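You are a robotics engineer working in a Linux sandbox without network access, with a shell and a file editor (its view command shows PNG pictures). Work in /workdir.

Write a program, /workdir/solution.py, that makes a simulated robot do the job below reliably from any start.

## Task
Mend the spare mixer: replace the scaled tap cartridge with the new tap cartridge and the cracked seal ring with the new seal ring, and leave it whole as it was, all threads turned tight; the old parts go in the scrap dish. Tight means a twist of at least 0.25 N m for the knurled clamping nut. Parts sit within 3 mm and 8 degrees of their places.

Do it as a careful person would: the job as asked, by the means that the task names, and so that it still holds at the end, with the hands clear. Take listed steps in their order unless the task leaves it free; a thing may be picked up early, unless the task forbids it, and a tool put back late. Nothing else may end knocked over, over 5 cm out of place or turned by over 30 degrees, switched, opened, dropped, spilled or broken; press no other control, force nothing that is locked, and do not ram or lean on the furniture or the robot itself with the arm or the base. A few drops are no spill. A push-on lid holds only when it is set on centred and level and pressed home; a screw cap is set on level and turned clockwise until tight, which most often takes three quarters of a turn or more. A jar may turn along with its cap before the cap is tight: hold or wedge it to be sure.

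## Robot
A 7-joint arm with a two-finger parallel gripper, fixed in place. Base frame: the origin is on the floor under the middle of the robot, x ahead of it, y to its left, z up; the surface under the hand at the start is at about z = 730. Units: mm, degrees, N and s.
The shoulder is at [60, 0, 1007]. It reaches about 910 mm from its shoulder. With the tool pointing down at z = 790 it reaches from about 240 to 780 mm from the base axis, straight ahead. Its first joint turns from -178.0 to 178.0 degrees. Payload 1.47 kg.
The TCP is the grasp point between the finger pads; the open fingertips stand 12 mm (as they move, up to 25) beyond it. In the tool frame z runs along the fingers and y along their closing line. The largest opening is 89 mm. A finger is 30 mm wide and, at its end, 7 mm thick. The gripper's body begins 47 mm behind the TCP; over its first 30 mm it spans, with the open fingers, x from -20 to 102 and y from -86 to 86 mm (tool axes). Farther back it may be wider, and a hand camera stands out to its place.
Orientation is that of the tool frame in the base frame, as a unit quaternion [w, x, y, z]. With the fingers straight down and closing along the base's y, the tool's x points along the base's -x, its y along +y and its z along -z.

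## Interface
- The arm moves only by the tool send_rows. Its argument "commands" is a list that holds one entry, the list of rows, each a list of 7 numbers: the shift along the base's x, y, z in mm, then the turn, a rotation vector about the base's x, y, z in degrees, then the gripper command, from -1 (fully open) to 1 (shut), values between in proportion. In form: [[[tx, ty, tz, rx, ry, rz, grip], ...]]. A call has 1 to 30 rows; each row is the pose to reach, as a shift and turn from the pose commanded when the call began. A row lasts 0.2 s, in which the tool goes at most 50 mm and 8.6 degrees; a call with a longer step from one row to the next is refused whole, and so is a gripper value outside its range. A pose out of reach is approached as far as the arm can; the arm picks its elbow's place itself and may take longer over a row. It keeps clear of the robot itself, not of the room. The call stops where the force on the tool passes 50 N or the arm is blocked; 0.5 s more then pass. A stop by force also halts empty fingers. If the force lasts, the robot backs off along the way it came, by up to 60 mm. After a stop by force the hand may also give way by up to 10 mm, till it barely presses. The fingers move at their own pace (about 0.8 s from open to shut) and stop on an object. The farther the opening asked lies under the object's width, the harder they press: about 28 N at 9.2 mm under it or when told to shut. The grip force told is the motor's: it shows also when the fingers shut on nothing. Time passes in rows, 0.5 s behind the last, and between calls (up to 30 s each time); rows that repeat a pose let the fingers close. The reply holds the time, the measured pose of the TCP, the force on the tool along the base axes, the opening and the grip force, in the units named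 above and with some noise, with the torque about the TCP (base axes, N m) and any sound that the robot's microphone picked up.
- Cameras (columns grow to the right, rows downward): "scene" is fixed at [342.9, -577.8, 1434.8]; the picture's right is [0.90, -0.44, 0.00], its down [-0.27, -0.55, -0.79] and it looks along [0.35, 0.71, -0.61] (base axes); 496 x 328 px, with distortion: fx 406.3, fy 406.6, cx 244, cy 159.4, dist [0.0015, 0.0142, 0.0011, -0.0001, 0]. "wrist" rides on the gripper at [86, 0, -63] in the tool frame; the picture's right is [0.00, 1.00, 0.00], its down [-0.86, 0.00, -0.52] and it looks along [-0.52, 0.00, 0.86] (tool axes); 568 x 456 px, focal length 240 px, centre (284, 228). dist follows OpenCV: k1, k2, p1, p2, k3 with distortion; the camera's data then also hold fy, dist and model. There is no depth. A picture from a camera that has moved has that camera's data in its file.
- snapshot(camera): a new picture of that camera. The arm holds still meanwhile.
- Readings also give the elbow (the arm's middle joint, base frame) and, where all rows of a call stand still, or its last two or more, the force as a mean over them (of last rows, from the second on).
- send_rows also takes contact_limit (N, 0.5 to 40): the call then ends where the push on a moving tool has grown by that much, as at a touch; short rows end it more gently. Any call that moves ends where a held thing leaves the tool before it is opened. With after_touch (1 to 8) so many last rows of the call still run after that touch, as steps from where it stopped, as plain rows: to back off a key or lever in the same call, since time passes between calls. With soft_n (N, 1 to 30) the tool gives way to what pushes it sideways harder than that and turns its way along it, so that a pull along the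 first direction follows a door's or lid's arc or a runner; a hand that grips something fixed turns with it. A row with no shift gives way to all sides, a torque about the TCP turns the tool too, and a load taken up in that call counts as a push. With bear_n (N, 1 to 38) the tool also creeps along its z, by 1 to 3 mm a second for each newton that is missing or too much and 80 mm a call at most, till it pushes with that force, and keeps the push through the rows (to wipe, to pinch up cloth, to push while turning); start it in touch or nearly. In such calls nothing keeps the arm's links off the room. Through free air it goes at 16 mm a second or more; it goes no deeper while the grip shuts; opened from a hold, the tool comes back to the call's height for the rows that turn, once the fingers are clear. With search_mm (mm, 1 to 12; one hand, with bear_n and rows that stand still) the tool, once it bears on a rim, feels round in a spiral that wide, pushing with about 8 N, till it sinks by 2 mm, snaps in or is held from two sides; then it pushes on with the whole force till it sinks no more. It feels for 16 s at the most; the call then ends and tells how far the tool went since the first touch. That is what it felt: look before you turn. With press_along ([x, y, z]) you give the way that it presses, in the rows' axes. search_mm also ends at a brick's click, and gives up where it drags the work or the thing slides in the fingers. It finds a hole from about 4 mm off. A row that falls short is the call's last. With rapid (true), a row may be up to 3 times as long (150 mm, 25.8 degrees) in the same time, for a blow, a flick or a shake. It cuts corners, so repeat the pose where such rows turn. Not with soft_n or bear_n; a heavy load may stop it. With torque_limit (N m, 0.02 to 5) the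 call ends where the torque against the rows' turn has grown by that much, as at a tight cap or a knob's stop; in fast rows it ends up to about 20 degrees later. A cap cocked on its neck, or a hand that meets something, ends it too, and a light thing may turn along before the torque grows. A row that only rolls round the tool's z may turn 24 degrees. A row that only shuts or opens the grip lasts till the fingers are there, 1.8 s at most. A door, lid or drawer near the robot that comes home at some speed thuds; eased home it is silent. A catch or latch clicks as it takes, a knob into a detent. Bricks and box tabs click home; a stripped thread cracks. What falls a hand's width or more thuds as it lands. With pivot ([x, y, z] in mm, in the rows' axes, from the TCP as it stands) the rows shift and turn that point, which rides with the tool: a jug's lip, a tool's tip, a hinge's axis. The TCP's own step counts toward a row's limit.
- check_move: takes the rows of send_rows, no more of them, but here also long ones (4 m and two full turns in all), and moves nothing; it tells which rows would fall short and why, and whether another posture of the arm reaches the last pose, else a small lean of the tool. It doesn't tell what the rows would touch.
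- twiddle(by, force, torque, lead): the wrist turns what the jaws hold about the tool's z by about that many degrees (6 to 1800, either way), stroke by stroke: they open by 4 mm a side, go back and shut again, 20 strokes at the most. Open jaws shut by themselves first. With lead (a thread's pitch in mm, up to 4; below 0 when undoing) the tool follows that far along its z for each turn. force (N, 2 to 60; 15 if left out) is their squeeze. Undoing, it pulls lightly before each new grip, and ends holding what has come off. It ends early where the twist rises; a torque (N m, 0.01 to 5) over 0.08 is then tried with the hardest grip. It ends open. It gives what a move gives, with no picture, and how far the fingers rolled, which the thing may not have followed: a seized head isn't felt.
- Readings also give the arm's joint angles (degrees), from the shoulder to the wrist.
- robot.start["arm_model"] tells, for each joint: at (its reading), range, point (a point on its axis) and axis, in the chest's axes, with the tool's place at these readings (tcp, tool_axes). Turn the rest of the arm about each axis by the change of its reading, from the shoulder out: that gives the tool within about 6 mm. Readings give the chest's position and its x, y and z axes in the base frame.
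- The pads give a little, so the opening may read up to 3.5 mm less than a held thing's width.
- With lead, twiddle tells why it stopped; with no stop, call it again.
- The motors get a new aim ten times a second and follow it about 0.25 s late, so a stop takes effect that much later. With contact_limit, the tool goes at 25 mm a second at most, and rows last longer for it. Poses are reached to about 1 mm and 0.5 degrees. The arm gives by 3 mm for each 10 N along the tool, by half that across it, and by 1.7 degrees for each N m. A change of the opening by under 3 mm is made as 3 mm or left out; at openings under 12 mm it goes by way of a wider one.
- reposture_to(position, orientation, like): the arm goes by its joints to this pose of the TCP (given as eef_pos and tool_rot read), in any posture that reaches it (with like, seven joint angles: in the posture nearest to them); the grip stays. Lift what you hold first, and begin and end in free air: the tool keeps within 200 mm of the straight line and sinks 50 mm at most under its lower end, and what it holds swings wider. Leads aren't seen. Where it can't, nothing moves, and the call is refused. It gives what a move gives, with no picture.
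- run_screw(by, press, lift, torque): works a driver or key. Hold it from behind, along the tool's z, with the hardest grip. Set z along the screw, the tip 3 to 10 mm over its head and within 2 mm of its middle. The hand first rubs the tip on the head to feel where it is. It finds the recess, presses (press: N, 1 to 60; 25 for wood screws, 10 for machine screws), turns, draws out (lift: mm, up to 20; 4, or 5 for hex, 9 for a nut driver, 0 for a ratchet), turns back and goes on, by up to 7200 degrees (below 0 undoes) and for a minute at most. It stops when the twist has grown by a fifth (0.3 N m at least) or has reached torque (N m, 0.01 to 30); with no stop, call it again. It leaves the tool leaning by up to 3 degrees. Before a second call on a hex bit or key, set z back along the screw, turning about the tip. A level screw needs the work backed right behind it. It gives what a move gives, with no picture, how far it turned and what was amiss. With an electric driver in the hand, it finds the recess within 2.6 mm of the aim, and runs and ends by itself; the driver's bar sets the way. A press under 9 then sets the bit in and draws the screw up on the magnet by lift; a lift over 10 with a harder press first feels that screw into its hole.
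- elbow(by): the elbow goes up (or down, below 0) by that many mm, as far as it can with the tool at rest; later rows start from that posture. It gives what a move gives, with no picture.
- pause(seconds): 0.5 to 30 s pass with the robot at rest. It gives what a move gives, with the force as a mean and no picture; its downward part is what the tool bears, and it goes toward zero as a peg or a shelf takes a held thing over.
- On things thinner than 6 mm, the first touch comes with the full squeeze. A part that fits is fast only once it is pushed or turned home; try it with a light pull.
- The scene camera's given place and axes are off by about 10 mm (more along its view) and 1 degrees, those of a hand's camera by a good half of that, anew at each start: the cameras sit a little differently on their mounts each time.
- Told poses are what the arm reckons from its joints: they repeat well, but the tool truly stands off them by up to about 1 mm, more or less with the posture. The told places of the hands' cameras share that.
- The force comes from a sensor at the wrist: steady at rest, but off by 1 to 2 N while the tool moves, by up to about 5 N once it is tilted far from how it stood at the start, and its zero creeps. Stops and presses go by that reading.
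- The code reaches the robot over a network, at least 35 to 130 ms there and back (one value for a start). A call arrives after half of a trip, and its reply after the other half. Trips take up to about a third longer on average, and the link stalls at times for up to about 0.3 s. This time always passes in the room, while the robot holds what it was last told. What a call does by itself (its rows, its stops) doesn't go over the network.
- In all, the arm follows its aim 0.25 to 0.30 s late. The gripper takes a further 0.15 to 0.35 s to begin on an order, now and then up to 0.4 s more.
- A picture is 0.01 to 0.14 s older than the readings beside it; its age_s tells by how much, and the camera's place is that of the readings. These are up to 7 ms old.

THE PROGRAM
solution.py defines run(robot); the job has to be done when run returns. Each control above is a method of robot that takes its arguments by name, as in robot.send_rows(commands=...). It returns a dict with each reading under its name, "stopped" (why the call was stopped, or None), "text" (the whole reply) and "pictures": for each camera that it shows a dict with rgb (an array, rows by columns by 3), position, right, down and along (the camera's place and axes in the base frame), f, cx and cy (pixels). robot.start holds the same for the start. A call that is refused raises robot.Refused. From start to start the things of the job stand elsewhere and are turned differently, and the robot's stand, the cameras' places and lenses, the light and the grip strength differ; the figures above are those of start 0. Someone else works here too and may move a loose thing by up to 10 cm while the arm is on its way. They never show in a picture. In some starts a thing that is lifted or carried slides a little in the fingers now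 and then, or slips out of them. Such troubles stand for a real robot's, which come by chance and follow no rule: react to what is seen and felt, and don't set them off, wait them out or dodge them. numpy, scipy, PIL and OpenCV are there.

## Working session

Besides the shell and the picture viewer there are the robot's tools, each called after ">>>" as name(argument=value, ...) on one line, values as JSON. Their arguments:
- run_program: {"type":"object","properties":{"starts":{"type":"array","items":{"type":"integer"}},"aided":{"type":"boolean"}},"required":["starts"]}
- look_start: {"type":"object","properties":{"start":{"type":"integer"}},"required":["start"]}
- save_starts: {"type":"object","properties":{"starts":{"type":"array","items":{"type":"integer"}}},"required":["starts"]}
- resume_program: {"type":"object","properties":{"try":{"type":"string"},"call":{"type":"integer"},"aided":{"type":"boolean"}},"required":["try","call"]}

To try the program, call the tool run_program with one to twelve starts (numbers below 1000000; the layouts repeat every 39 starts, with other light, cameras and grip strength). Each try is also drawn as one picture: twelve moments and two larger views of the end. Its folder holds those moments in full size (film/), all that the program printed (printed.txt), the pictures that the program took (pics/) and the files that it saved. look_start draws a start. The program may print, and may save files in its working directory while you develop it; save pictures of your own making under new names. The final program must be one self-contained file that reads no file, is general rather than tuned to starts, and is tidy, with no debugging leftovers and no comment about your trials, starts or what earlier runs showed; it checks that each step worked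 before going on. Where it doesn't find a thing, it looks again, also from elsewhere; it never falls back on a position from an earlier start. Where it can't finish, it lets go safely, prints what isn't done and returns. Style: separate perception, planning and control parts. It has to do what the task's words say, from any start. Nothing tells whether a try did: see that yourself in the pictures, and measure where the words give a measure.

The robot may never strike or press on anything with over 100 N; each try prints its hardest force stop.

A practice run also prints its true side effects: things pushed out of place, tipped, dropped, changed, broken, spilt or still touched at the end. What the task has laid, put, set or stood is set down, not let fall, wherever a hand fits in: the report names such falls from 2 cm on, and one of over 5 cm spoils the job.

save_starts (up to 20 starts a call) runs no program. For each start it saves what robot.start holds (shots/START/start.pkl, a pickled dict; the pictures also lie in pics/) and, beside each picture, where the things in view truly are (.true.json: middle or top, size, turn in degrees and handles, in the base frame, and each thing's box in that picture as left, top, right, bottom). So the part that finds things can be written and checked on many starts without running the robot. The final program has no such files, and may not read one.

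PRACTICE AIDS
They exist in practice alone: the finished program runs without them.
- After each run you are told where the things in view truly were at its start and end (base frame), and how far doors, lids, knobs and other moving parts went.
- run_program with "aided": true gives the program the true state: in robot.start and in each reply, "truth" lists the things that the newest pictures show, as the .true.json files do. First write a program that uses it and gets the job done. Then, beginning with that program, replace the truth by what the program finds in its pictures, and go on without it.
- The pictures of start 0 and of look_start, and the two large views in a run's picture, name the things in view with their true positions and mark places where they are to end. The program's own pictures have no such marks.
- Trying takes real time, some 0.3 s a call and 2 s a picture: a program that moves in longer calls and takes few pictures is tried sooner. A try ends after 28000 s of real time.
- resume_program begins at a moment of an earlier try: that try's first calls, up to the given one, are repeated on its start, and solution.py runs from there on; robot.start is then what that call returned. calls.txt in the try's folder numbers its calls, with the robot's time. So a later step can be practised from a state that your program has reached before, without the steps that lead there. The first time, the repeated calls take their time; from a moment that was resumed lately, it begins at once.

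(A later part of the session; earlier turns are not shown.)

```bash
cd /workdir && cat src/5_control.py src/6_skills.py
```

```text
# =====================================================================================
# Control
# =====================================================================================

class Lost(Trouble):
    """The part left the fingers."""


class Arm:
    """The arm and its gripper, moved by poses.  The aim is the pose that was last commanded."""

    ROWS = 30
    WIDEST = 89.0

    def __init__(self, robot):
        self.robot, self.sounds = robot, []
        self.note(robot.start)
        self.aim, self.grip = self.tool, -1.0

    def note(self, reply):
        self.tool = shift(np.array(reply["eef_pos"], float))
        self.tool[:3, :3] = Rotation.from_quat(np.roll(reply["tool_rot"], -1)).as_matrix()
        self.width, self.joints = reply["width"], reply["joint angles"]
        self.force = np.array(reply["contact_force"], float)
        self.text, self.stopped = reply["text"], reply["stopped"] or ""
        self.sounds += re.findall(r"\b(snap|pop)\b", self.text)

    @property
    def roll(self):
        return self.joints[6]

    def is_at(self, pose, near=1.1):
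        return is_near(self.tool, pose, near, near)

    def call(self, control, **arguments):
        try:
            self.note(getattr(self.robot, control)(**arguments))
        except self.robot.Refused as refusal:
            raise Trouble(f"the robot refused a move: {refusal}") from refusal

    def pause(self):
        self.call("pause", seconds=1.0)

    def picture(self):
        return self.robot.snapshot(camera="wrist")["pictures"]["wrist"]

    def send(self, rows, **options):
        """Run rows of a shift and a turn, and tell whether they ran to their end."""
        rows = np.array(rows, float)
        self.call("send_rows", commands=[[[*row, self.grip] for row in rows.tolist()]], **options)
        whole = not (self.stopped or "out of reach" in self.text or "bear_n" in options)
        if whole:
            self.aim = shift(self.aim[:3, 3] + rows[-1, :3]) @ turn(rows[-1, 3:]) @ shift(-self.aim[:3, 3]) @ self.aim
        elif "row's line" in self.stopped and np.abs(rows[:, 3:]).max() < 0.01:
            along = unit(rows[-1, :3])
            self.aim = shift(along * (along @ (self.tool - self.aim)[:3, 3])) @ self.aim
        else:
            self.aim = self.tool
        if "left the tool" in self.stopped:
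            raise Lost("the part slipped out of the fingers")
        return whole

    def move(self, poses, **options):
        """Go through the poses, and tell whether the last was reached without a stop."""
        while poses:
            rows = [np.r_[(pose - self.aim)[:3, 3], turn_between(self.aim, pose)] for pose in poses[:self.ROWS]]
            rows = list(itertools.takewhile(lambda row: np.linalg.norm(row[3:]) < 160, rows))
            if not self.send(rows, **options):
                return False
            poses = poses[len(rows):]
        return True

    def follow(self, legs):
        """Go along legs through free air, slowing down at their ends."""
        whole = self.move([pose for leg in legs for pose in leg + 2 * leg[-1:]])
        if "force" in self.stopped or "blocked" in self.stopped:
            raise Trouble("the hand met something on its way")
        if not self.is_at(self.aim):
            self.aim = self.tool
        return whole

    def feel(self, goal, limit, step=1.5):
        """Go straight to the goal but stop at a touch, and tell whether the way was free."""
        return self.move(line(self.aim, goal, step=step), contact_limit=limit)

    def lift(self, height, step=5.0):
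        return self.move(line(self.aim, shift(0, 0, height) @ self.aim, step=step))

    def open(self, width):
        grip = float(np.clip(1 - 2 * width / self.WIDEST, -1, 1))
        if grip != self.grip:
            self.grip = grip
            self.send(np.zeros((2, 6)))

    def shut(self):
        self.open(0)

    def spin(self, angle, rise=0.0, step=20.0, **options):
        """Roll an upright tool, anticlockwise from above, and tell whether it went all the way."""
        shares = np.linspace(0, 1, min(self.ROWS, int(abs(angle) / step) + 1) + 1)[1:]
        return self.send([(0, 0, share * rise, 0, 0, share * angle) for share in shares], **options)

    def search(self, force, width):
        """Bear down on a rim and feel round for the hole."""
        self.send(np.zeros((3, 6)), bear_n=force, search_mm=width, press_along=[0, 0, -1])

    def raise_elbow(self):
        if abs(self.joints[2]) > 25:
            self.call("elbow", by=200)
            self.aim = self.aim if self.is_at(self.aim) else self.tool


# =====================================================================================
# Skills
# =====================================================================================

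class Fitter:
    """Looks, takes, carries and puts, and keeps the world up to date as it goes."""

    def __init__(self, robot):
        self.arm, self.world = Arm(robot), World()
        self.first_sight = robot.start["pictures"]["wrist"], self.arm.tool, self.arm.width
        self.camera = Camera(*self.first_sight[:2])
        self.load, self.grip = {}, None

    # ----- moving and looking -----

    def hand(self):
        return hand_points(self.arm.width, self.load.items())

    def go(self, goal):
        """Bring the hand to a pose in free air."""
        for _ in range(4):
            if self.arm.is_at(goal):
                return
            if self.arm.tool[2, 3] > TABLE + 130 and apart(self.arm.tool, goal) > 60:
                self.arm.raise_elbow()
            self.arm.follow(route(self.arm.aim, self.arm.roll, goal, self.hand(), self.world.known()))
            self.check_grip()
        if not self.arm.is_at(goal, 2.5):
            raise Trouble("the arm does not get where it should")

    def look(self):
        return self.camera.view(self.arm.picture(), self.arm.tool, self.arm.width, self.load.items())

    def look_at(self, points, distance, bearing=None):
        """Take a picture of the points; the bearing is the camera's, seen from them."""
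        def cost(tool, towards):
            aside = 0.0 if bearing is None else abs(wrap(heading(towards) - bearing))
            return aside + 0.1 * abs(posture(tool).roll - self.arm.roll) + 0.1 * np.linalg.norm(towards)
        self.go(viewpoint(points, distance, self.camera.mount, self.hand(), self.world.known(), cost))
        return self.look()

    def look_round(self, place, distance, bearings):
        """Pictures of a place from bearings that are counted from its far side."""
        bearings = sorted(bearings, reverse=self.arm.roll < 0)
        return [self.look_at(place[None], distance, heading(place - SHOULDER_AT) + bearing)
                for bearing in bearings]

    def look_round_mixer(self, bearings=(-135, -50, 50, 135)):
        return self.look_round(apply(self.world.mixer.pose, (30, 0, 100)), 230, bearings)

    # ----- finding -----

    def survey(self):
        """Find the mixer from high up, then from close by, and then the card behind it."""
        world, arm, camera = self.world, self.arm, self.camera
        middle = heading(self.first_sight[1][:3, 3]) / 2
        if world.known():
            self.go(high_lookout(middle, np.copysign(125, arm.roll)))
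        camera.mount = camera.told_mount
        for thing in world.things:
            thing.pose = None
        views = [camera.view(*self.first_sight)]
        for bearing in (middle, middle - 30, middle + 30):
            for roll in np.copysign(125, arm.roll) * np.array((1, -1)):
                arm.follow([line(arm.aim, high_lookout(bearing, roll), arm.roll)])
                views.append(self.look())
            world.rim = table_rim(views)
            guess, score = search_table(world.whole, views, world)
            if score >= 0.15:
                break
        else:
            world.mistakes.clear()
            raise Trouble("the mixer is nowhere to be seen")
        world.assembled_at(camera.calibrate(world.whole.shape, guess, views))
        world.card.pose = search_card(views, world).pose
        close = self.look_round_mixer()
        facing = max((world.mixer.pose @ turn(0, 0, yaw) for yaw in (0, 180)),
                     key=lambda pose: likeness(world.whole, pose, views + close, [], blur=1.2)[0])
        world.assembled_at(camera.calibrate(world.whole.shape, facing, views + close))
        if likeness(world.whole, world.mixer.pose, close, [])[0] < LIKELY:
            world.mistakes.append((world.whole, guess))
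            raise Trouble("the mixer does not look as it should")
        world.card.pose = search_card(views, world).pose
        world.rim = table_rim(views + close)
        return close

    def sighted(self, thing, views):
        """Update a loose thing's pose from the pictures, and tell whether they show it."""
        seen = locate(thing, views, self.world)
        if seen is not None:
            self.world.place(thing, seen.pose)
        return seen is not None

    def confirmed(self, thing, seen):
        """Have a close look at a sighting, with an open mind as to how the thing lies; tell whether it is true."""
        if seen is None:
            return False
        views = self.look_round(apply(seen.pose, thing.centre), 130 + thing.radius, (-60, 60))
        pose, score = search_table(thing, views, self.world)
        if score >= SURE:
            self.world.place(thing, pose)
        return score >= SURE

    def find(self, thing, views=()):
        """Find a loose thing: in the pictures at hand, where it was last, and then all over the table."""
        if views and self.sighted(thing, views):
            return
        for place, distance, bearings in hunting_grounds(thing, self.world):
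            if self.confirmed(thing, locate(thing, self.look_round(place, distance, bearings), self.world)):
                return
        self.world.mistakes.clear()
        raise Trouble(f"the {thing.name} is nowhere to be seen")

    def find_rib(self, cartridge):
        """Look at a standing cartridge's sides, one after the other, until its rib shows."""
        views, tried, others = [], [], self.world.around(cartridge)
        for _ in range(5):
            views.append(self.look_at(cartridge.points[::20], 170, tried[-1] if tried else None))
            before = cartridge.pose
            self.find(cartridge, views[-1:])
            if apart(before, cartridge.pose) > 8:
                views, tried = views[-1:], []
            self.sighted(cartridge, views)
            cartridge.pose, contrast = keyed_pose(cartridge, views, others)
            sides = [cartridge.pose @ turn(0, 0, side) for side in SIDES]
            unseen = [heading(-pose[:3, 1]) for pose in sides if rib_contrast(pose, views, others) is None]
            unseen = [side for side in unseen if all(abs(wrap(side - bearing)) > 45 for bearing in tried)]
            if contrast > 0.55 or not unseen:
                return
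            tried.append(unseen[0])

    def found_on_cartridge(self, ring, cartridge):
        """See how a ring sits round a standing cartridge, and tell whether it is there."""
        world, views, fixed = self.world, [], self.world.on_mixer(cartridge)
        expected = None if ring_height(ring, cartridge) is None else heading(ring.middle - cartridge.middle)
        ring.pose = None
        for bearings in ((-70, 70), (0,), (140,)):
            views += self.look_round(apply(cartridge.pose, (0, 0, 35)), 160, bearings)
            if not fixed:
                self.sighted(cartridge, views)
            elif ring_is_seated(world.mixer, views):
                world.note_seated(ring)
                return True
            perches = HOOKED + (ON_NECK if fixed else ON_FLOOR)
            pose, score = ring_on(cartridge.pose, ring, perches, expected, views, world.around())
            if score >= SURE:
                world.place(ring, pose)
                return True
        return False

    def found_by_mixer(self, part):
        """Look for a part on top of the mixer and round its foot, and tell whether it is there."""
        world = self.world
        yaw = heading((world.mixer.pose if part.pose is None else part.pose)[:3, 0])
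        views = self.look_round(apply(world.mixer.pose, (0, 0, 130)), 190, (-100, 0, 100))
        part.pose = None
        if world.partner(part) and ring_is_seated(world.mixer, views):
            world.note_seated(part)
            return True
        above, below = pose_on_mixer(part, yaw, views, world), locate(part, views, world)
        if below is not None and below.score > above.score and self.confirmed(part, below):
            return True
        if above.score >= SURE and not (world.partner(part) and apart(above.pose, world.seat(part)) < 4):
            world.place(part, above.pose)
        return part.pose is not None

    def retrieve(self, part):
        """Find a part that is astray: round its cartridge, on the mixer, or on the table."""
        world, cartridge = self.world, self.world.partner(part)
        if part not in world.astray:
            return

        def fell_on(thing, height):
            away = part.last_place - thing.pose[:3, 3]
            return away[2] > height and np.hypot(*away[:2]) < 100
        if (cartridge and cartridge.pose is not None and tilt_of(cartridge.pose) < 20
                and fell_on(cartridge, 0) and self.found_on_cartridge(part, cartridge)):
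            return
        if not (fell_on(world.mixer, 90) and self.found_by_mixer(part)):
            try:
                self.find(part)
            except Trouble:
                if not self.found_by_mixer(part):
                    raise

    # ----- taking -----

    def check_grip(self):
        if self.load and self.arm.width < max(self.grip.width - 5, 1.5):
            raise Lost("the fingers are empty")

    def grasp(self, part, grip, tool):
        """Close the fingers on a part that is known to be where the tool pose expects it."""
        entry = backed_off(tool, part, grip)
        self.arm.open(grip.opening)
        self.go(entry)
        self.arm.feel(tool, 5, 3.0)
        if self.arm.is_at(tool, 2.5):
            self.arm.shut()
            if abs(self.arm.width - grip.width) < 3.5:
                self.load, self.grip, part.pose = {part: hold_of(part, grip, self.arm.tool)}, grip, None
                return
            self.arm.open(grip.opening)
        self.arm.feel(entry, 10, 4.0)
        self.world.mistakes.append((part, part.pose))
        self.world.doubt(part, part.pose)
        raise Trouble(f"the fingers did not get hold of the {part.name}")

    def grasp_in_place(self, part, grip):
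        """Take hold of a part that is on the mixer."""
        options = grasps(part, grip, (0,), self.world)
        if not options:
            self.world.doubt(part, part.pose)
            raise Trouble(f"the hand can't get at the {part.name}")
        self.grasp(part, grip, options[0][1])

    def take(self, part, goals, identify=None):
        """Pick a loose part up so that it can go to one of the goals; tell whether there is such a way.

        Where its turn takes several looks to identify, that holds for as long as it stays in its place.
        """
        for _ in range(4):
            plan = transfer(part, goals, self.world)
            if plan is None:
                return False
            (grip, tool), planned = plan, part.pose
            self.arm.open(grip.opening)
            self.go(low_lookout(backed_off(tool, part, grip), self.hand(), self.world.known()))
            self.find(part, [self.look()])
            if identify and apart(planned, part.pose) < 4:
                part.pose = shift((part.pose - planned)[:3, 3]) @ planned
            if is_near(planned, part.pose, 6, 12):
                self.grasp(part, grip, part.pose @ inverse(planned) @ tool)
                self.lift_clear()
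                return True
            if identify:
                identify(part)
        raise Trouble(f"the {part.name} does not stay in its place")

    def lift_clear(self):
        """Raise what is held out of whatever it stood in."""
        clear = shift(0, 0, 12) @ self.arm.aim
        if self.world.off_axis(clear[:3, 3]) < 45:
            clear = over_stack(clear, self.load.items(), self.world)
        self.arm.move(line(self.arm.aim, clear, step=6.0))
        self.check_grip()

    def check_hold(self, view):
        """See whether the part has slid in the fingers."""
        part, hold = next(iter(self.load.items()))
        seen = held_pose(part, self.arm.tool, hold, view, self.world.around())
        slide = inverse(self.arm.tool) @ seen.pose @ inverse(hold)
        self.load = {thing: slide @ pose for thing, pose in self.load.items()}

    def regrip(self, roll):
        """Take a new grip on a part that stays where it is, with the wrist at this roll."""
        self.arm.open(self.grip.width + 11)
        self.arm.spin(self.arm.roll - roll)
        self.arm.shut()
        self.check_grip()

    def let_go(self):
        """Give up the hold: set down whatever is still between the fingers, and get the hand clear."""
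        arm, world, load, self.load = self.arm, self.world, self.load, {}
        arm.pause()
        for part, hold in load.items():
            world.doubt(part, arm.tool @ hold)
            part.pose = part.pose if world.on_mixer(part) else None
        if arm.width > 2.5:
            with contextlib.suppress(Lost):
                arm.feel(shift(0, 0, TABLE - lowest(arm.aim, self.hand())) @ arm.aim, 3, 3.0)
        arm.open(self.grip.opening)
        arm.feel(pulled_in(arm.aim @ shift(0, 0, -40)), 10, 4.0)

    # ----- putting -----

    def tool_for(self, goal):
        """The tool pose that has the held part at the goal."""
        return goal @ inverse(next(iter(self.load.values())))

    def choose_goal(self, goals):
        part, hold = next(iter(self.load.items()))
        return best_goal(part, self.grip, inverse(hold), goals, self.world)[1]

    def release(self, opening=None):
        """Let go of what is held and draw the hand back."""
        tool, load, self.load = self.arm.tool, self.load, {}
        for thing, hold in load.items():
            self.world.doubt(thing, tool @ hold)
        self.arm.open(opening or self.grip.opening)
        self.arm.feel(backed_off(self.arm.aim, next(iter(load)), self.grip), 10, 4.0)

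    def put(self, goals):
        """Set the held part down at the best of the goals that the function gives; tell whether it can."""
        part, world = next(iter(self.load)), self.world
        for slack in (10, 10, 20, 20):
            goal = self.choose_goal(goals())
            if goal is None:
                return False
            self.go(low_lookout(shift(0, 0, 30) @ self.tool_for(goal), self.hand(), world.known()))
            view, dish = self.look(), world.dish.pose
            self.check_hold(view)
            if world.within_dish(goal[:3, 3]) > 0:
                self.find(world.dish, [view])
                if not is_near(dish, world.dish.pose, 5, 5):
                    continue
            tool = self.tool_for(goal)
            self.go(shift(0, 0, 30) @ tool)
            free = (self.arm.feel(shift(0, 0, 10) @ tool, 4, 3.0)
                    and self.arm.feel(shift(0, 0, -12) @ tool, 3, 1.0))
            if not free and self.arm.tool[2, 3] < tool[2, 3] + slack:
                self.release()
                part.pose = goal
                self.find(part, [self.look()])
                return True
            self.lift_clear()
            self.review()
        raise Trouble(f"the {part.name} can't be set down")

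    def park(self):
        """Set the held part down on the open table, upright if the hold allows."""
        part = next(iter(self.load))
        for rest in (part.standing, *part.tumbled):
            if self.put(lambda: free_spots(part, self.world, rest)):
                return
        raise Lost(f"there is no place to reach with the {part.name}")

    def review(self):
        """Look anew at all that lies loose."""
        views = self.look_round_mixer()
        for thing in self.world.loose():
            self.sighted(thing, views)

    # ----- fitting -----

    def set_on(self, goals, slack, force, width):
        """Lower the held part to within the slack of a goal on the mixer; give the tool pose that has it there.

        Where it does not go on, it is put aside for a fresh grip.
        """
        part = next(iter(self.load))
        for _ in range(2):
            goal = self.choose_goal(goals)
            if goal is None:
                break
            self.go(over_stack(self.tool_for(goal), self.load.items(), self.world))
            self.check_hold(self.look())
            tool = self.tool_for(goal)
            self.go(over_stack(tool, self.load.items(), self.world))
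            if self.lower_onto(tool, slack, force, width):
                return tool
            self.lift_clear()
        self.park()
        raise Trouble(f"the {part.name} does not go on the mixer")

    def sink(self, tool, force=4.0):
        """Go straight down to a touch; give how far that is short of the tool pose."""
        self.arm.feel(shift(0, 0, tool[2, 3] - 3 - self.arm.aim[2, 3]) @ self.arm.aim, force)
        return self.arm.tool[2, 3] - tool[2, 3]

    def lower_onto(self, tool, slack, force, width):
        """Lower the held part to within the slack of its place, feeling for the way where it sticks."""
        for _ in range(3):
            if self.sink(tool) <= slack:
                return True
            self.arm.search(force, width)
        return self.arm.tool[2, 3] - tool[2, 3] <= slack

    def hop_down(self, tool):
        """Lower a ring round a loose cartridge, which a push would drag: where it catches, try beside."""
        across = unit(tool[:3, 0] * (1, 1, 0))
        for x, y in ((2, 0), (-2, 0), (0, 1.8), (0, -1.8), (4, 0), (-4, 0), (0, 0)):
            if self.sink(tool, 2.5) < 10:
                return
            self.arm.lift(4)
            height = self.arm.aim[2, 3] - tool[2, 3]
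            self.arm.move(line(self.arm.aim, shift(x * across + y * np.cross(UP, across) + height * UP) @ tool))

    def key_in(self, tool):
        """Press a cartridge that sits on its rib and turn it, until the rib drops into its slot."""
        arm, stops = self.arm, 0
        arm.lift(-5, 1.0)
        for sweep in (-12, *18 * [21]):
            if arm.roll < -140:
                arm.lift(5)
                self.regrip(arm.roll + 270)
                arm.lift(-5, 1.0)
            pressed_at = arm.tool[2, 3]
            stops = 0 if arm.spin(sweep, step=0.7, torque_limit=0.2) else stops + 1
            if stops:
                arm.spin(-2.5 * np.sign(sweep))
            if stops == 2 or arm.tool[2, 3] < pressed_at - 1.5:
                break
            if stops:
                arm.lift(pressed_at - arm.tool[2, 3] - 3.5, 1.0)
        self.sink(tool)

    def lead_down(self, ring, cartridge):
        """Take a ring that is caught on a cartridge from outside, level it and lead it down."""
        world, fixed = self.world, self.world.on_mixer(cartridge)
        bottom = world.seat(ring)[2, 3] if fixed else cartridge.pose[2, 3] + RING_DROP
        plan = levelling(ring.pose, cartridge.pose, bottom, world.known(ring, cartridge), 1)
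        if plan is None:
            world.doubt(ring, ring.pose)
            raise Trouble(f"the hand can't get at the {ring.name}")
        entry, tool, *way, last = plan[1]
        self.grasp(ring, ROUND_GRIP, tool)
        for station in way:
            self.arm.move(line(self.arm.aim, station, step=3.0, turning=4.0))
        if fixed:
            self.lower_onto(last, 2.5, 5, 2.5)
        else:
            self.hop_down(last)
        self.release()
```

```bash
cd /workdir && cat src/7_job.py && cat dev/plan3.py dev/build.sh dev/sum.sh dev/exp.py
```

```text
# =====================================================================================
# The job
# =====================================================================================

STROKE = 135.0
THREAD_TURN = 600.0
SNUG, TIGHT = 0.3, 0.45

Step = namedtuple("Step", "words advance needed", defaults=(True,))


class Job:
    """The steps of the repair.

    Each call of a step does what comes next, going by how things stand, and tells whether the step
    is done.  So a step can be taken up again from wherever it was broken off.
    """

    def __init__(self, robot):
        self.fitter = Fitter(robot)
        self.arm, self.world = self.fitter.arm, self.fitter.world
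        self.nut_threaded = True

    def steps(self):
        """The steps in their order; the later ones can't do without those that are needed."""
        world = self.world
        return [Step("find the things", self.find_things),
                Step("take the handle off", lambda: self.take_off(world.handle)),
                Step("take the dome cover off", lambda: self.take_off(world.dome)),
                Step("undo the clamping nut", lambda: self.take_off(world.nut)),
                Step("take the scaled cartridge and the cracked ring out", self.take_out_old_parts),
                Step("put the old parts in the scrap dish", self.scrap_old_parts, False),
                Step("fit the new cartridge", lambda: self.insert(world.new_cartridge)),
                Step("fit the new ring", self.fit_ring),
                Step("screw the clamping nut tight", self.fit_nut),
                Step("press the dome cover on", lambda: self.press_on(world.dome)),
                Step("press the handle on", lambda: self.press_on(world.handle)),
                Step("see that the old parts are in the scrap dish", self.check_dish, False),
                Step("see that the mixer is whole", self.check_mixer, False)]

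    def find_things(self):
        views = self.fitter.survey()
        for thing in (self.world.dish, self.world.new_cartridge, self.world.new_ring):
            self.fitter.find(thing, views)
        return True

    # ----- stripping -----

    def lift_off(self, part):
        self.fitter.grasp_in_place(part, part.grips[-1])
        if part is self.world.nut and self.nut_threaded:
            self.unscrew()
        self.arm.lift(12, 2.0)
        self.fitter.lift_clear()

    def take_off(self, part):
        self.fitter.retrieve(part)
        if self.world.on_mixer(part):
            self.lift_off(part)
        if self.fitter.load:
            self.fitter.park()
        return True

    def unscrew(self):
        """Turn the nut stroke by stroke until it follows a light pull."""
        for _ in range(10):
            self.fitter.regrip(STROKE)
            self.arm.spin(2 * STROKE, THREAD_PITCH * 2 * STROKE / 360, 15.0)
            held_at = self.arm.aim
            if self.arm.feel(shift(0, 0, 5) @ held_at, 4, 0.7):
                self.nut_threaded = False
                return
            self.arm.move(line(self.arm.aim, held_at))
        raise Lost("the clamping nut does not come off")

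    def hook(self, ring, cartridge):
        """Lift a ring from its seat and hook it over the cartridge's shoulder."""
        ring.pose = self.world.seat(ring)
        self.fitter.grasp_in_place(ring, ROUND_GRIP._replace(spins=(90, 270)))
        self.arm.lift(cartridge.pose[2, 3] + SHOULDER + 2 - self.world.seat(ring)[2, 3], 3.0)
        self.arm.move(line(self.arm.aim, shift(7.7 * self.world.mixer.pose[:3, 1]) @ self.arm.aim, step=2.0))
        self.arm.feel(shift(0, 0, -5) @ self.arm.aim, 2, 0.5)
        self.fitter.release()

    def take_out_old_parts(self):
        """Only what is inside keeps a ring round in the fingers, so it leaves the mixer on its cartridge."""
        world, fitter = self.world, self.fitter
        ring, cartridge = world.old_ring, world.old_cartridge
        fitter.retrieve(cartridge)
        fitter.retrieve(ring)
        if len(fitter.load) == 2:
            rider = inverse(fitter.load[cartridge]) @ fitter.load[ring]
            if not fitter.put(lambda: unhooking_spots(cartridge, rider, world)):
                fitter.park()
        elif not world.on_mixer(ring):
            return self.take_off(cartridge)
        elif not world.on_mixer(cartridge):
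            self.insert(cartridge)
        elif world.is_seated(ring):
            self.hook(ring, cartridge)
        elif (ring_height(ring, cartridge) or 0) < SHOULDER - 3:
            fitter.lead_down(ring, cartridge)
        else:
            fitter.grasp_in_place(cartridge, STEM_GRIP)
            fitter.load[ring], ring.pose = inverse(self.arm.tool) @ ring.pose, None
            self.arm.lift(40, 3.0)
            fitter.lift_clear()
        return False

    def scrap_old_parts(self):
        """An empty ring goes in first, since the hand needs the most room for it."""
        world, fitter = self.world, self.fitter
        ring, cartridge = world.old_ring, world.old_cartridge
        fitter.retrieve(cartridge)
        fitter.retrieve(ring)
        height = ring_height(ring, cartridge)
        if height is not None and height > 15:
            fitter.lead_down(ring, cartridge)
        elif not world.in_dish(ring):
            if height is not None or not self.scrap(ring):
                self.shift_aside(cartridge if height is not None or world.in_dish(cartridge) else ring)
        elif not world.in_dish(cartridge):
            if not self.scrap(cartridge):
                self.shift_aside(cartridge)
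        else:
            return True
        return False

    def scrap(self, part):
        """Bring a loose part to the dish, where it may lie as it does now; tell whether there is a way."""
        world, fitter = self.world, self.fitter
        for rest in (part.standing, *part.tumbled):
            if fitter.load or fitter.take(part, dish_spots(part, world, rest)):
                if fitter.put(lambda: dish_spots(part, world, rest)):
                    return True
        return False

    # ----- putting together -----

    def shift_aside(self, part):
        """Bring a loose part to the open table, as near to upright as one move can."""
        rests = (part.standing, *part.tumbled)
        if not (self.fitter.load
                or any(self.fitter.take(part, free_spots(part, self.world, rest)) for rest in rests)):
            self.world.doubt(part, part.pose)
            raise Trouble(f"the hand can't get at the {part.name}")
        self.fitter.park()

    def fetch(self, part, goals, identify=None):
        """Take a part so that it can go on the mixer, by way of the open table if need be."""
        fitter = self.fitter
        fitter.retrieve(part)
        if self.world.on_mixer(part):
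            self.lift_off(part)
        for _ in range(4):
            if fitter.load:
                return
            if identify and tilt_of(part.pose) < 30:
                identify(part)
            if tilt_of(part.pose) >= 30 or not fitter.take(part, goals, identify):
                self.shift_aside(part)
        raise Trouble(f"the {part.name} can't be taken as it should")

    def insert(self, cartridge):
        world, fitter = self.world, self.fitter
        fitter.retrieve(cartridge)
        if world.is_seated(cartridge):
            world.note_seated(cartridge)
            return True
        goals = [(0.0, world.seat(cartridge))]
        self.fetch(cartridge, goals, fitter.find_rib if cartridge is world.new_cartridge else None)
        tool = fitter.set_on(goals, 14, 8, 4)
        if self.arm.tool[2, 3] > tool[2, 3] + 2.5:
            fitter.key_in(tool)
        home = self.arm.tool[2, 3] <= tool[2, 3] + 2.5
        fitter.release()
        if home:
            world.note_seated(cartridge)
        return home

    def fit_ring(self):
        world, fitter = self.world, self.fitter
        ring, cartridge = world.new_ring, world.new_cartridge
        fitter.retrieve(ring)
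        if world.is_seated(ring):
            return True
        if ring_height(ring, cartridge) is None:
            goals = hooking_spots(cartridge, world)
            self.fetch(ring, goals)
            fitter.set_on(goals, 4.5, 3, 2)
            fitter.release(13)
        else:
            fitter.lead_down(ring, cartridge)
        return False

    def fit_nut(self):
        world, fitter, nut = self.world, self.fitter, self.world.nut
        start = world.seat(nut) @ shift(0, 0, 4)
        self.fetch(nut, turned_round(start))
        fitter.set_on(turned_round(start), 2.5, 6, 3)
        fitter.release()
        world.place(nut, start)
        fitter.grasp_in_place(nut, NUT_GRIP)
        self.nut_threaded = True
        turned = self.tighten()
        fitter.release()
        world.note_seated(nut)
        if turned < THREAD_TURN:
            raise Trouble("the clamping nut does not get tight as it should")
        return True

    def tighten(self):
        """Turn the nut stroke by stroke; give how far it went till it was tight, or 0 if it never was."""
        arm, turned = self.arm, 0.0
        for _ in range(10):
            self.fitter.regrip(-STROKE)
            free = arm.spin(-2 * STROKE, -THREAD_PITCH * 2 * STROKE / 360, 9.0, torque_limit=SNUG)
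            turned += arm.roll + STROKE
            if not free:
                self.fitter.regrip(arm.roll - 40 if arm.roll > 60 else arm.roll)
                if not arm.spin(-20, 0, 1.5, torque_limit=TIGHT) and "torque" in arm.stopped:
                    return turned
        return 0.0

    def press_on(self, part):
        world, fitter, arm = self.world, self.fitter, self.arm
        goals = [(0.0, world.seat(part))]
        self.fetch(part, goals)
        fitter.set_on(goals, 3.5, 5, 3)
        for force in (28, 38):
            arm.sounds.clear()
            arm.feel(shift(0, 0, -force * 0.95) @ arm.aim, force, force / 30)
            arm.lift(0.8 * max(0.0, arm.force[2] - 8), 3.0)
            if arm.sounds[-1:] == ["snap"]:
                fitter.release()
                if arm.sounds[-1] != "snap":
                    raise Trouble(f"the {part.name} does not stay on")
                world.note_seated(part)
                return True
        fitter.lift_clear()
        fitter.park()
        raise Trouble(f"the {part.name} does not snap on")

    # ----- checking -----

    def check_dish(self):
        world, fitter = self.world, self.fitter
        if not fitter.load:
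            views = fitter.look_round(world.dish.middle, 200, (-60, 60))
            fitter.find(world.dish, views)
            for part in (world.old_cartridge, world.old_ring):
                if part not in world.astray and not fitter.sighted(part, views):
                    world.doubt(part, part.pose)
        return self.scrap_old_parts()

    def check_mixer(self):
        """The handle can only be at its place when all that is under it is down."""
        world, seat = self.world, self.world.seat(self.world.handle)
        views = self.fitter.look_round_mixer((-60, 60))
        pose, score = fitted_poses(world.handle, [seat], grid(0, 1), ON_AXIS, views, world.around(world.handle))[0]
        if score < SURE or not is_near(pose, seat, 3, 8):
            raise Trouble("the handle does not sit as it should")
        return True

    # ----- troubles -----

    def persist(self, step):
        """Carry a step through, picking up after its troubles; give the last one if it can't be done."""
        troubles = []
        for _ in range(16):
            try:
                if step.advance():
                    return None
            except Trouble as trouble:
                troubles.append(trouble)
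                if isinstance(trouble, Lost):
                    self.fitter.let_go()
                if len(troubles) > 6:
                    break
        return troubles[-1] if troubles else Trouble("it does not come right")

    def stand_back(self):
        """Put down what is held and get the hand clear of everything."""
        fitter = self.fitter
        with contextlib.suppress(Trouble):
            if fitter.load:
                fitter.lift_clear()
                fitter.park()
        if fitter.load:
            fitter.let_go()
        with contextlib.suppress(Trouble):
            fitter.go(low_lookout(self.arm.aim, fitter.hand(), self.world.known()))


def run(robot):
    job = Job(robot)
    steps, undone = job.steps(), []
    for index, step in enumerate(steps):
        trouble = job.persist(step)
        if trouble:
            job.stand_back()
            undone.append(f"{step.words} ({trouble})")
            if step.needed:
                undone += [later.words for later in steps[index + 1:]]
                break
    print("Not done: " + "; ".join(undone) if undone else "The mixer is mended.")
exec(open('/workdir/dev/lib.py').read())
def move(part,w):
    for rest in (part.standing,*part.tumbled):
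        goals=free_spots(part,w,rest); p=transfer(part,goals,w)
        if p: break
    else: return 'NONE'
    hold=hold_of(part,*p); part.pose=None
    cost,part.pose=best_goal(part,p[0],inverse(hold),goals,w); t=part.pose@inverse(hold)
    return 'l%.0f>%.0f t%.0f@%.0f (%.0f,%.0f) low %.0f'%(lean_of(p[1]),lean_of(t),tilt_of(part.pose),wrap(heading(part.pose[:3,2])-heading(part.pose[:3,3])),*part.pose[:2,3],lowest(t,hand_points(p[0].opening))-TABLE)
rng=np.random.default_rng(int(sys.argv[1]))
for n in range(int(sys.argv[2])):
    s=rng.integers(39); w=layout(s)
    part=getattr(w,rng.choice(sys.argv[3:])); rest=part.tumbled[rng.integers(len(part.tumbled))]; part.pose=None
    while True:
        p=upright(*(w.mixer.pose[:2,3]+rng.uniform(-250,250,2)),TABLE,rng.uniform(-180,180))@rest
        if gaps(apply(p,part.skin),w.known(part),5).min()>2 and w.within_table(p[:3,3])>80: break
    part.pose=p; t=time.time(); o=f'{s} {part.name} {p[:2,3].round()} t{tilt_of(p):.0f}'
    for k in range(4):
        r=move(part,w); o+=' | '+r
        if r=='NONE' or tilt_of(part.pose)<5: break
    print(o,'%.0fs'%(time.time()-t),flush=True)
#!/bin/sh
# build.sh [final | stress P SEED]
cd /workdir
cat src/[0-8]_*.py > solution.py
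[ "$1" = final ] || cat dev/debug.py >> solution.py
[ "$1" = stress ] && echo "STRESS, SEED = $2, $3" >> solution.py
python3 -m py_compile solution.py
#!/bin/sh
# sum.sh RUN [width] [lines]: short account of each try
for d in /workdir/runs/$1_*; do echo "== $(basename $d) $(tail -1 $d/trace.txt | awk '{print $1, "calls"}') $(grep -hE 'Not done|mended' $d/printed.txt | cut -c1-200)"; grep -E "TROUBLE|BADEST|CRASH|Error|INDUCED|thud|SLID|force on the tool passed|blocked|Refused|heard.*crack|keyed|on mixer|confirmed|shift_aside|lowered False|review" $d/trace.txt | sed -E 's/ +/ /g' | cut -c1-${2:-170} | head -${3:-25}; done
# exp.py RUN CALL script.py : solution.py = program + overlay + beliefs of that moment + script (def exp(job, fitter, arm, world))
import sys,os,pickle,glob,numpy as np
run,call,script=sys.argv[1],int(sys.argv[2]),sys.argv[3]
L=pickle.load(open(f'/workdir/runs/{run}/log.pkl','rb')); e=[x for x in L if x['call']<=call][-1]; nxt=[x for x in L if x['call']>=call][0]
os.system('/workdir/dev/build.sh')
t=lambda a: None if a is None else np.round(a,5).tolist()
state=dict(mount=t(L[-1]['mount']),table=t(e['table']),rim=t(nxt['rim']),poses={n:t(p) for n,p in nxt['poses'].items()})
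open('/workdir/solution.py','a').write(f'''
STATE={state!r}
{open(script).read()}
def T(*names):
    DBG['job'].fitter.look()
    a=DBG['job'].arm
    say('  tcp',a.tool[:3,3],'w',a.width,'F',a.force,[(n.split()[0],t.get('centre'),t['yaw'],t.get('tilt')) for n,t in DBG['truth'].items() if any(k in n for k in names)])
def _run(robot):
    robot.start=dict(robot.start); robot.start['pictures']=robot.snapshot(camera='wrist')['pictures']
    job=Job(robot); f=job.fitter; f.camera.mount=np.array(STATE['mount']); f.camera.table_colour=np.float32(STATE['table']); f.first_picture=None
    job.world.rim=np.array(STATE['rim'])
    for t in job.world.things:
        p=STATE['poses'][t.name]
        if p is not None: t.pose=np.array(p); t.last_place=t.middle
    job.arm.grip=1.0 if robot.start['gripper_force']>10 else 1-2*job.arm.width/89
    exp(job,f,job.arm,job.world)
''')
```

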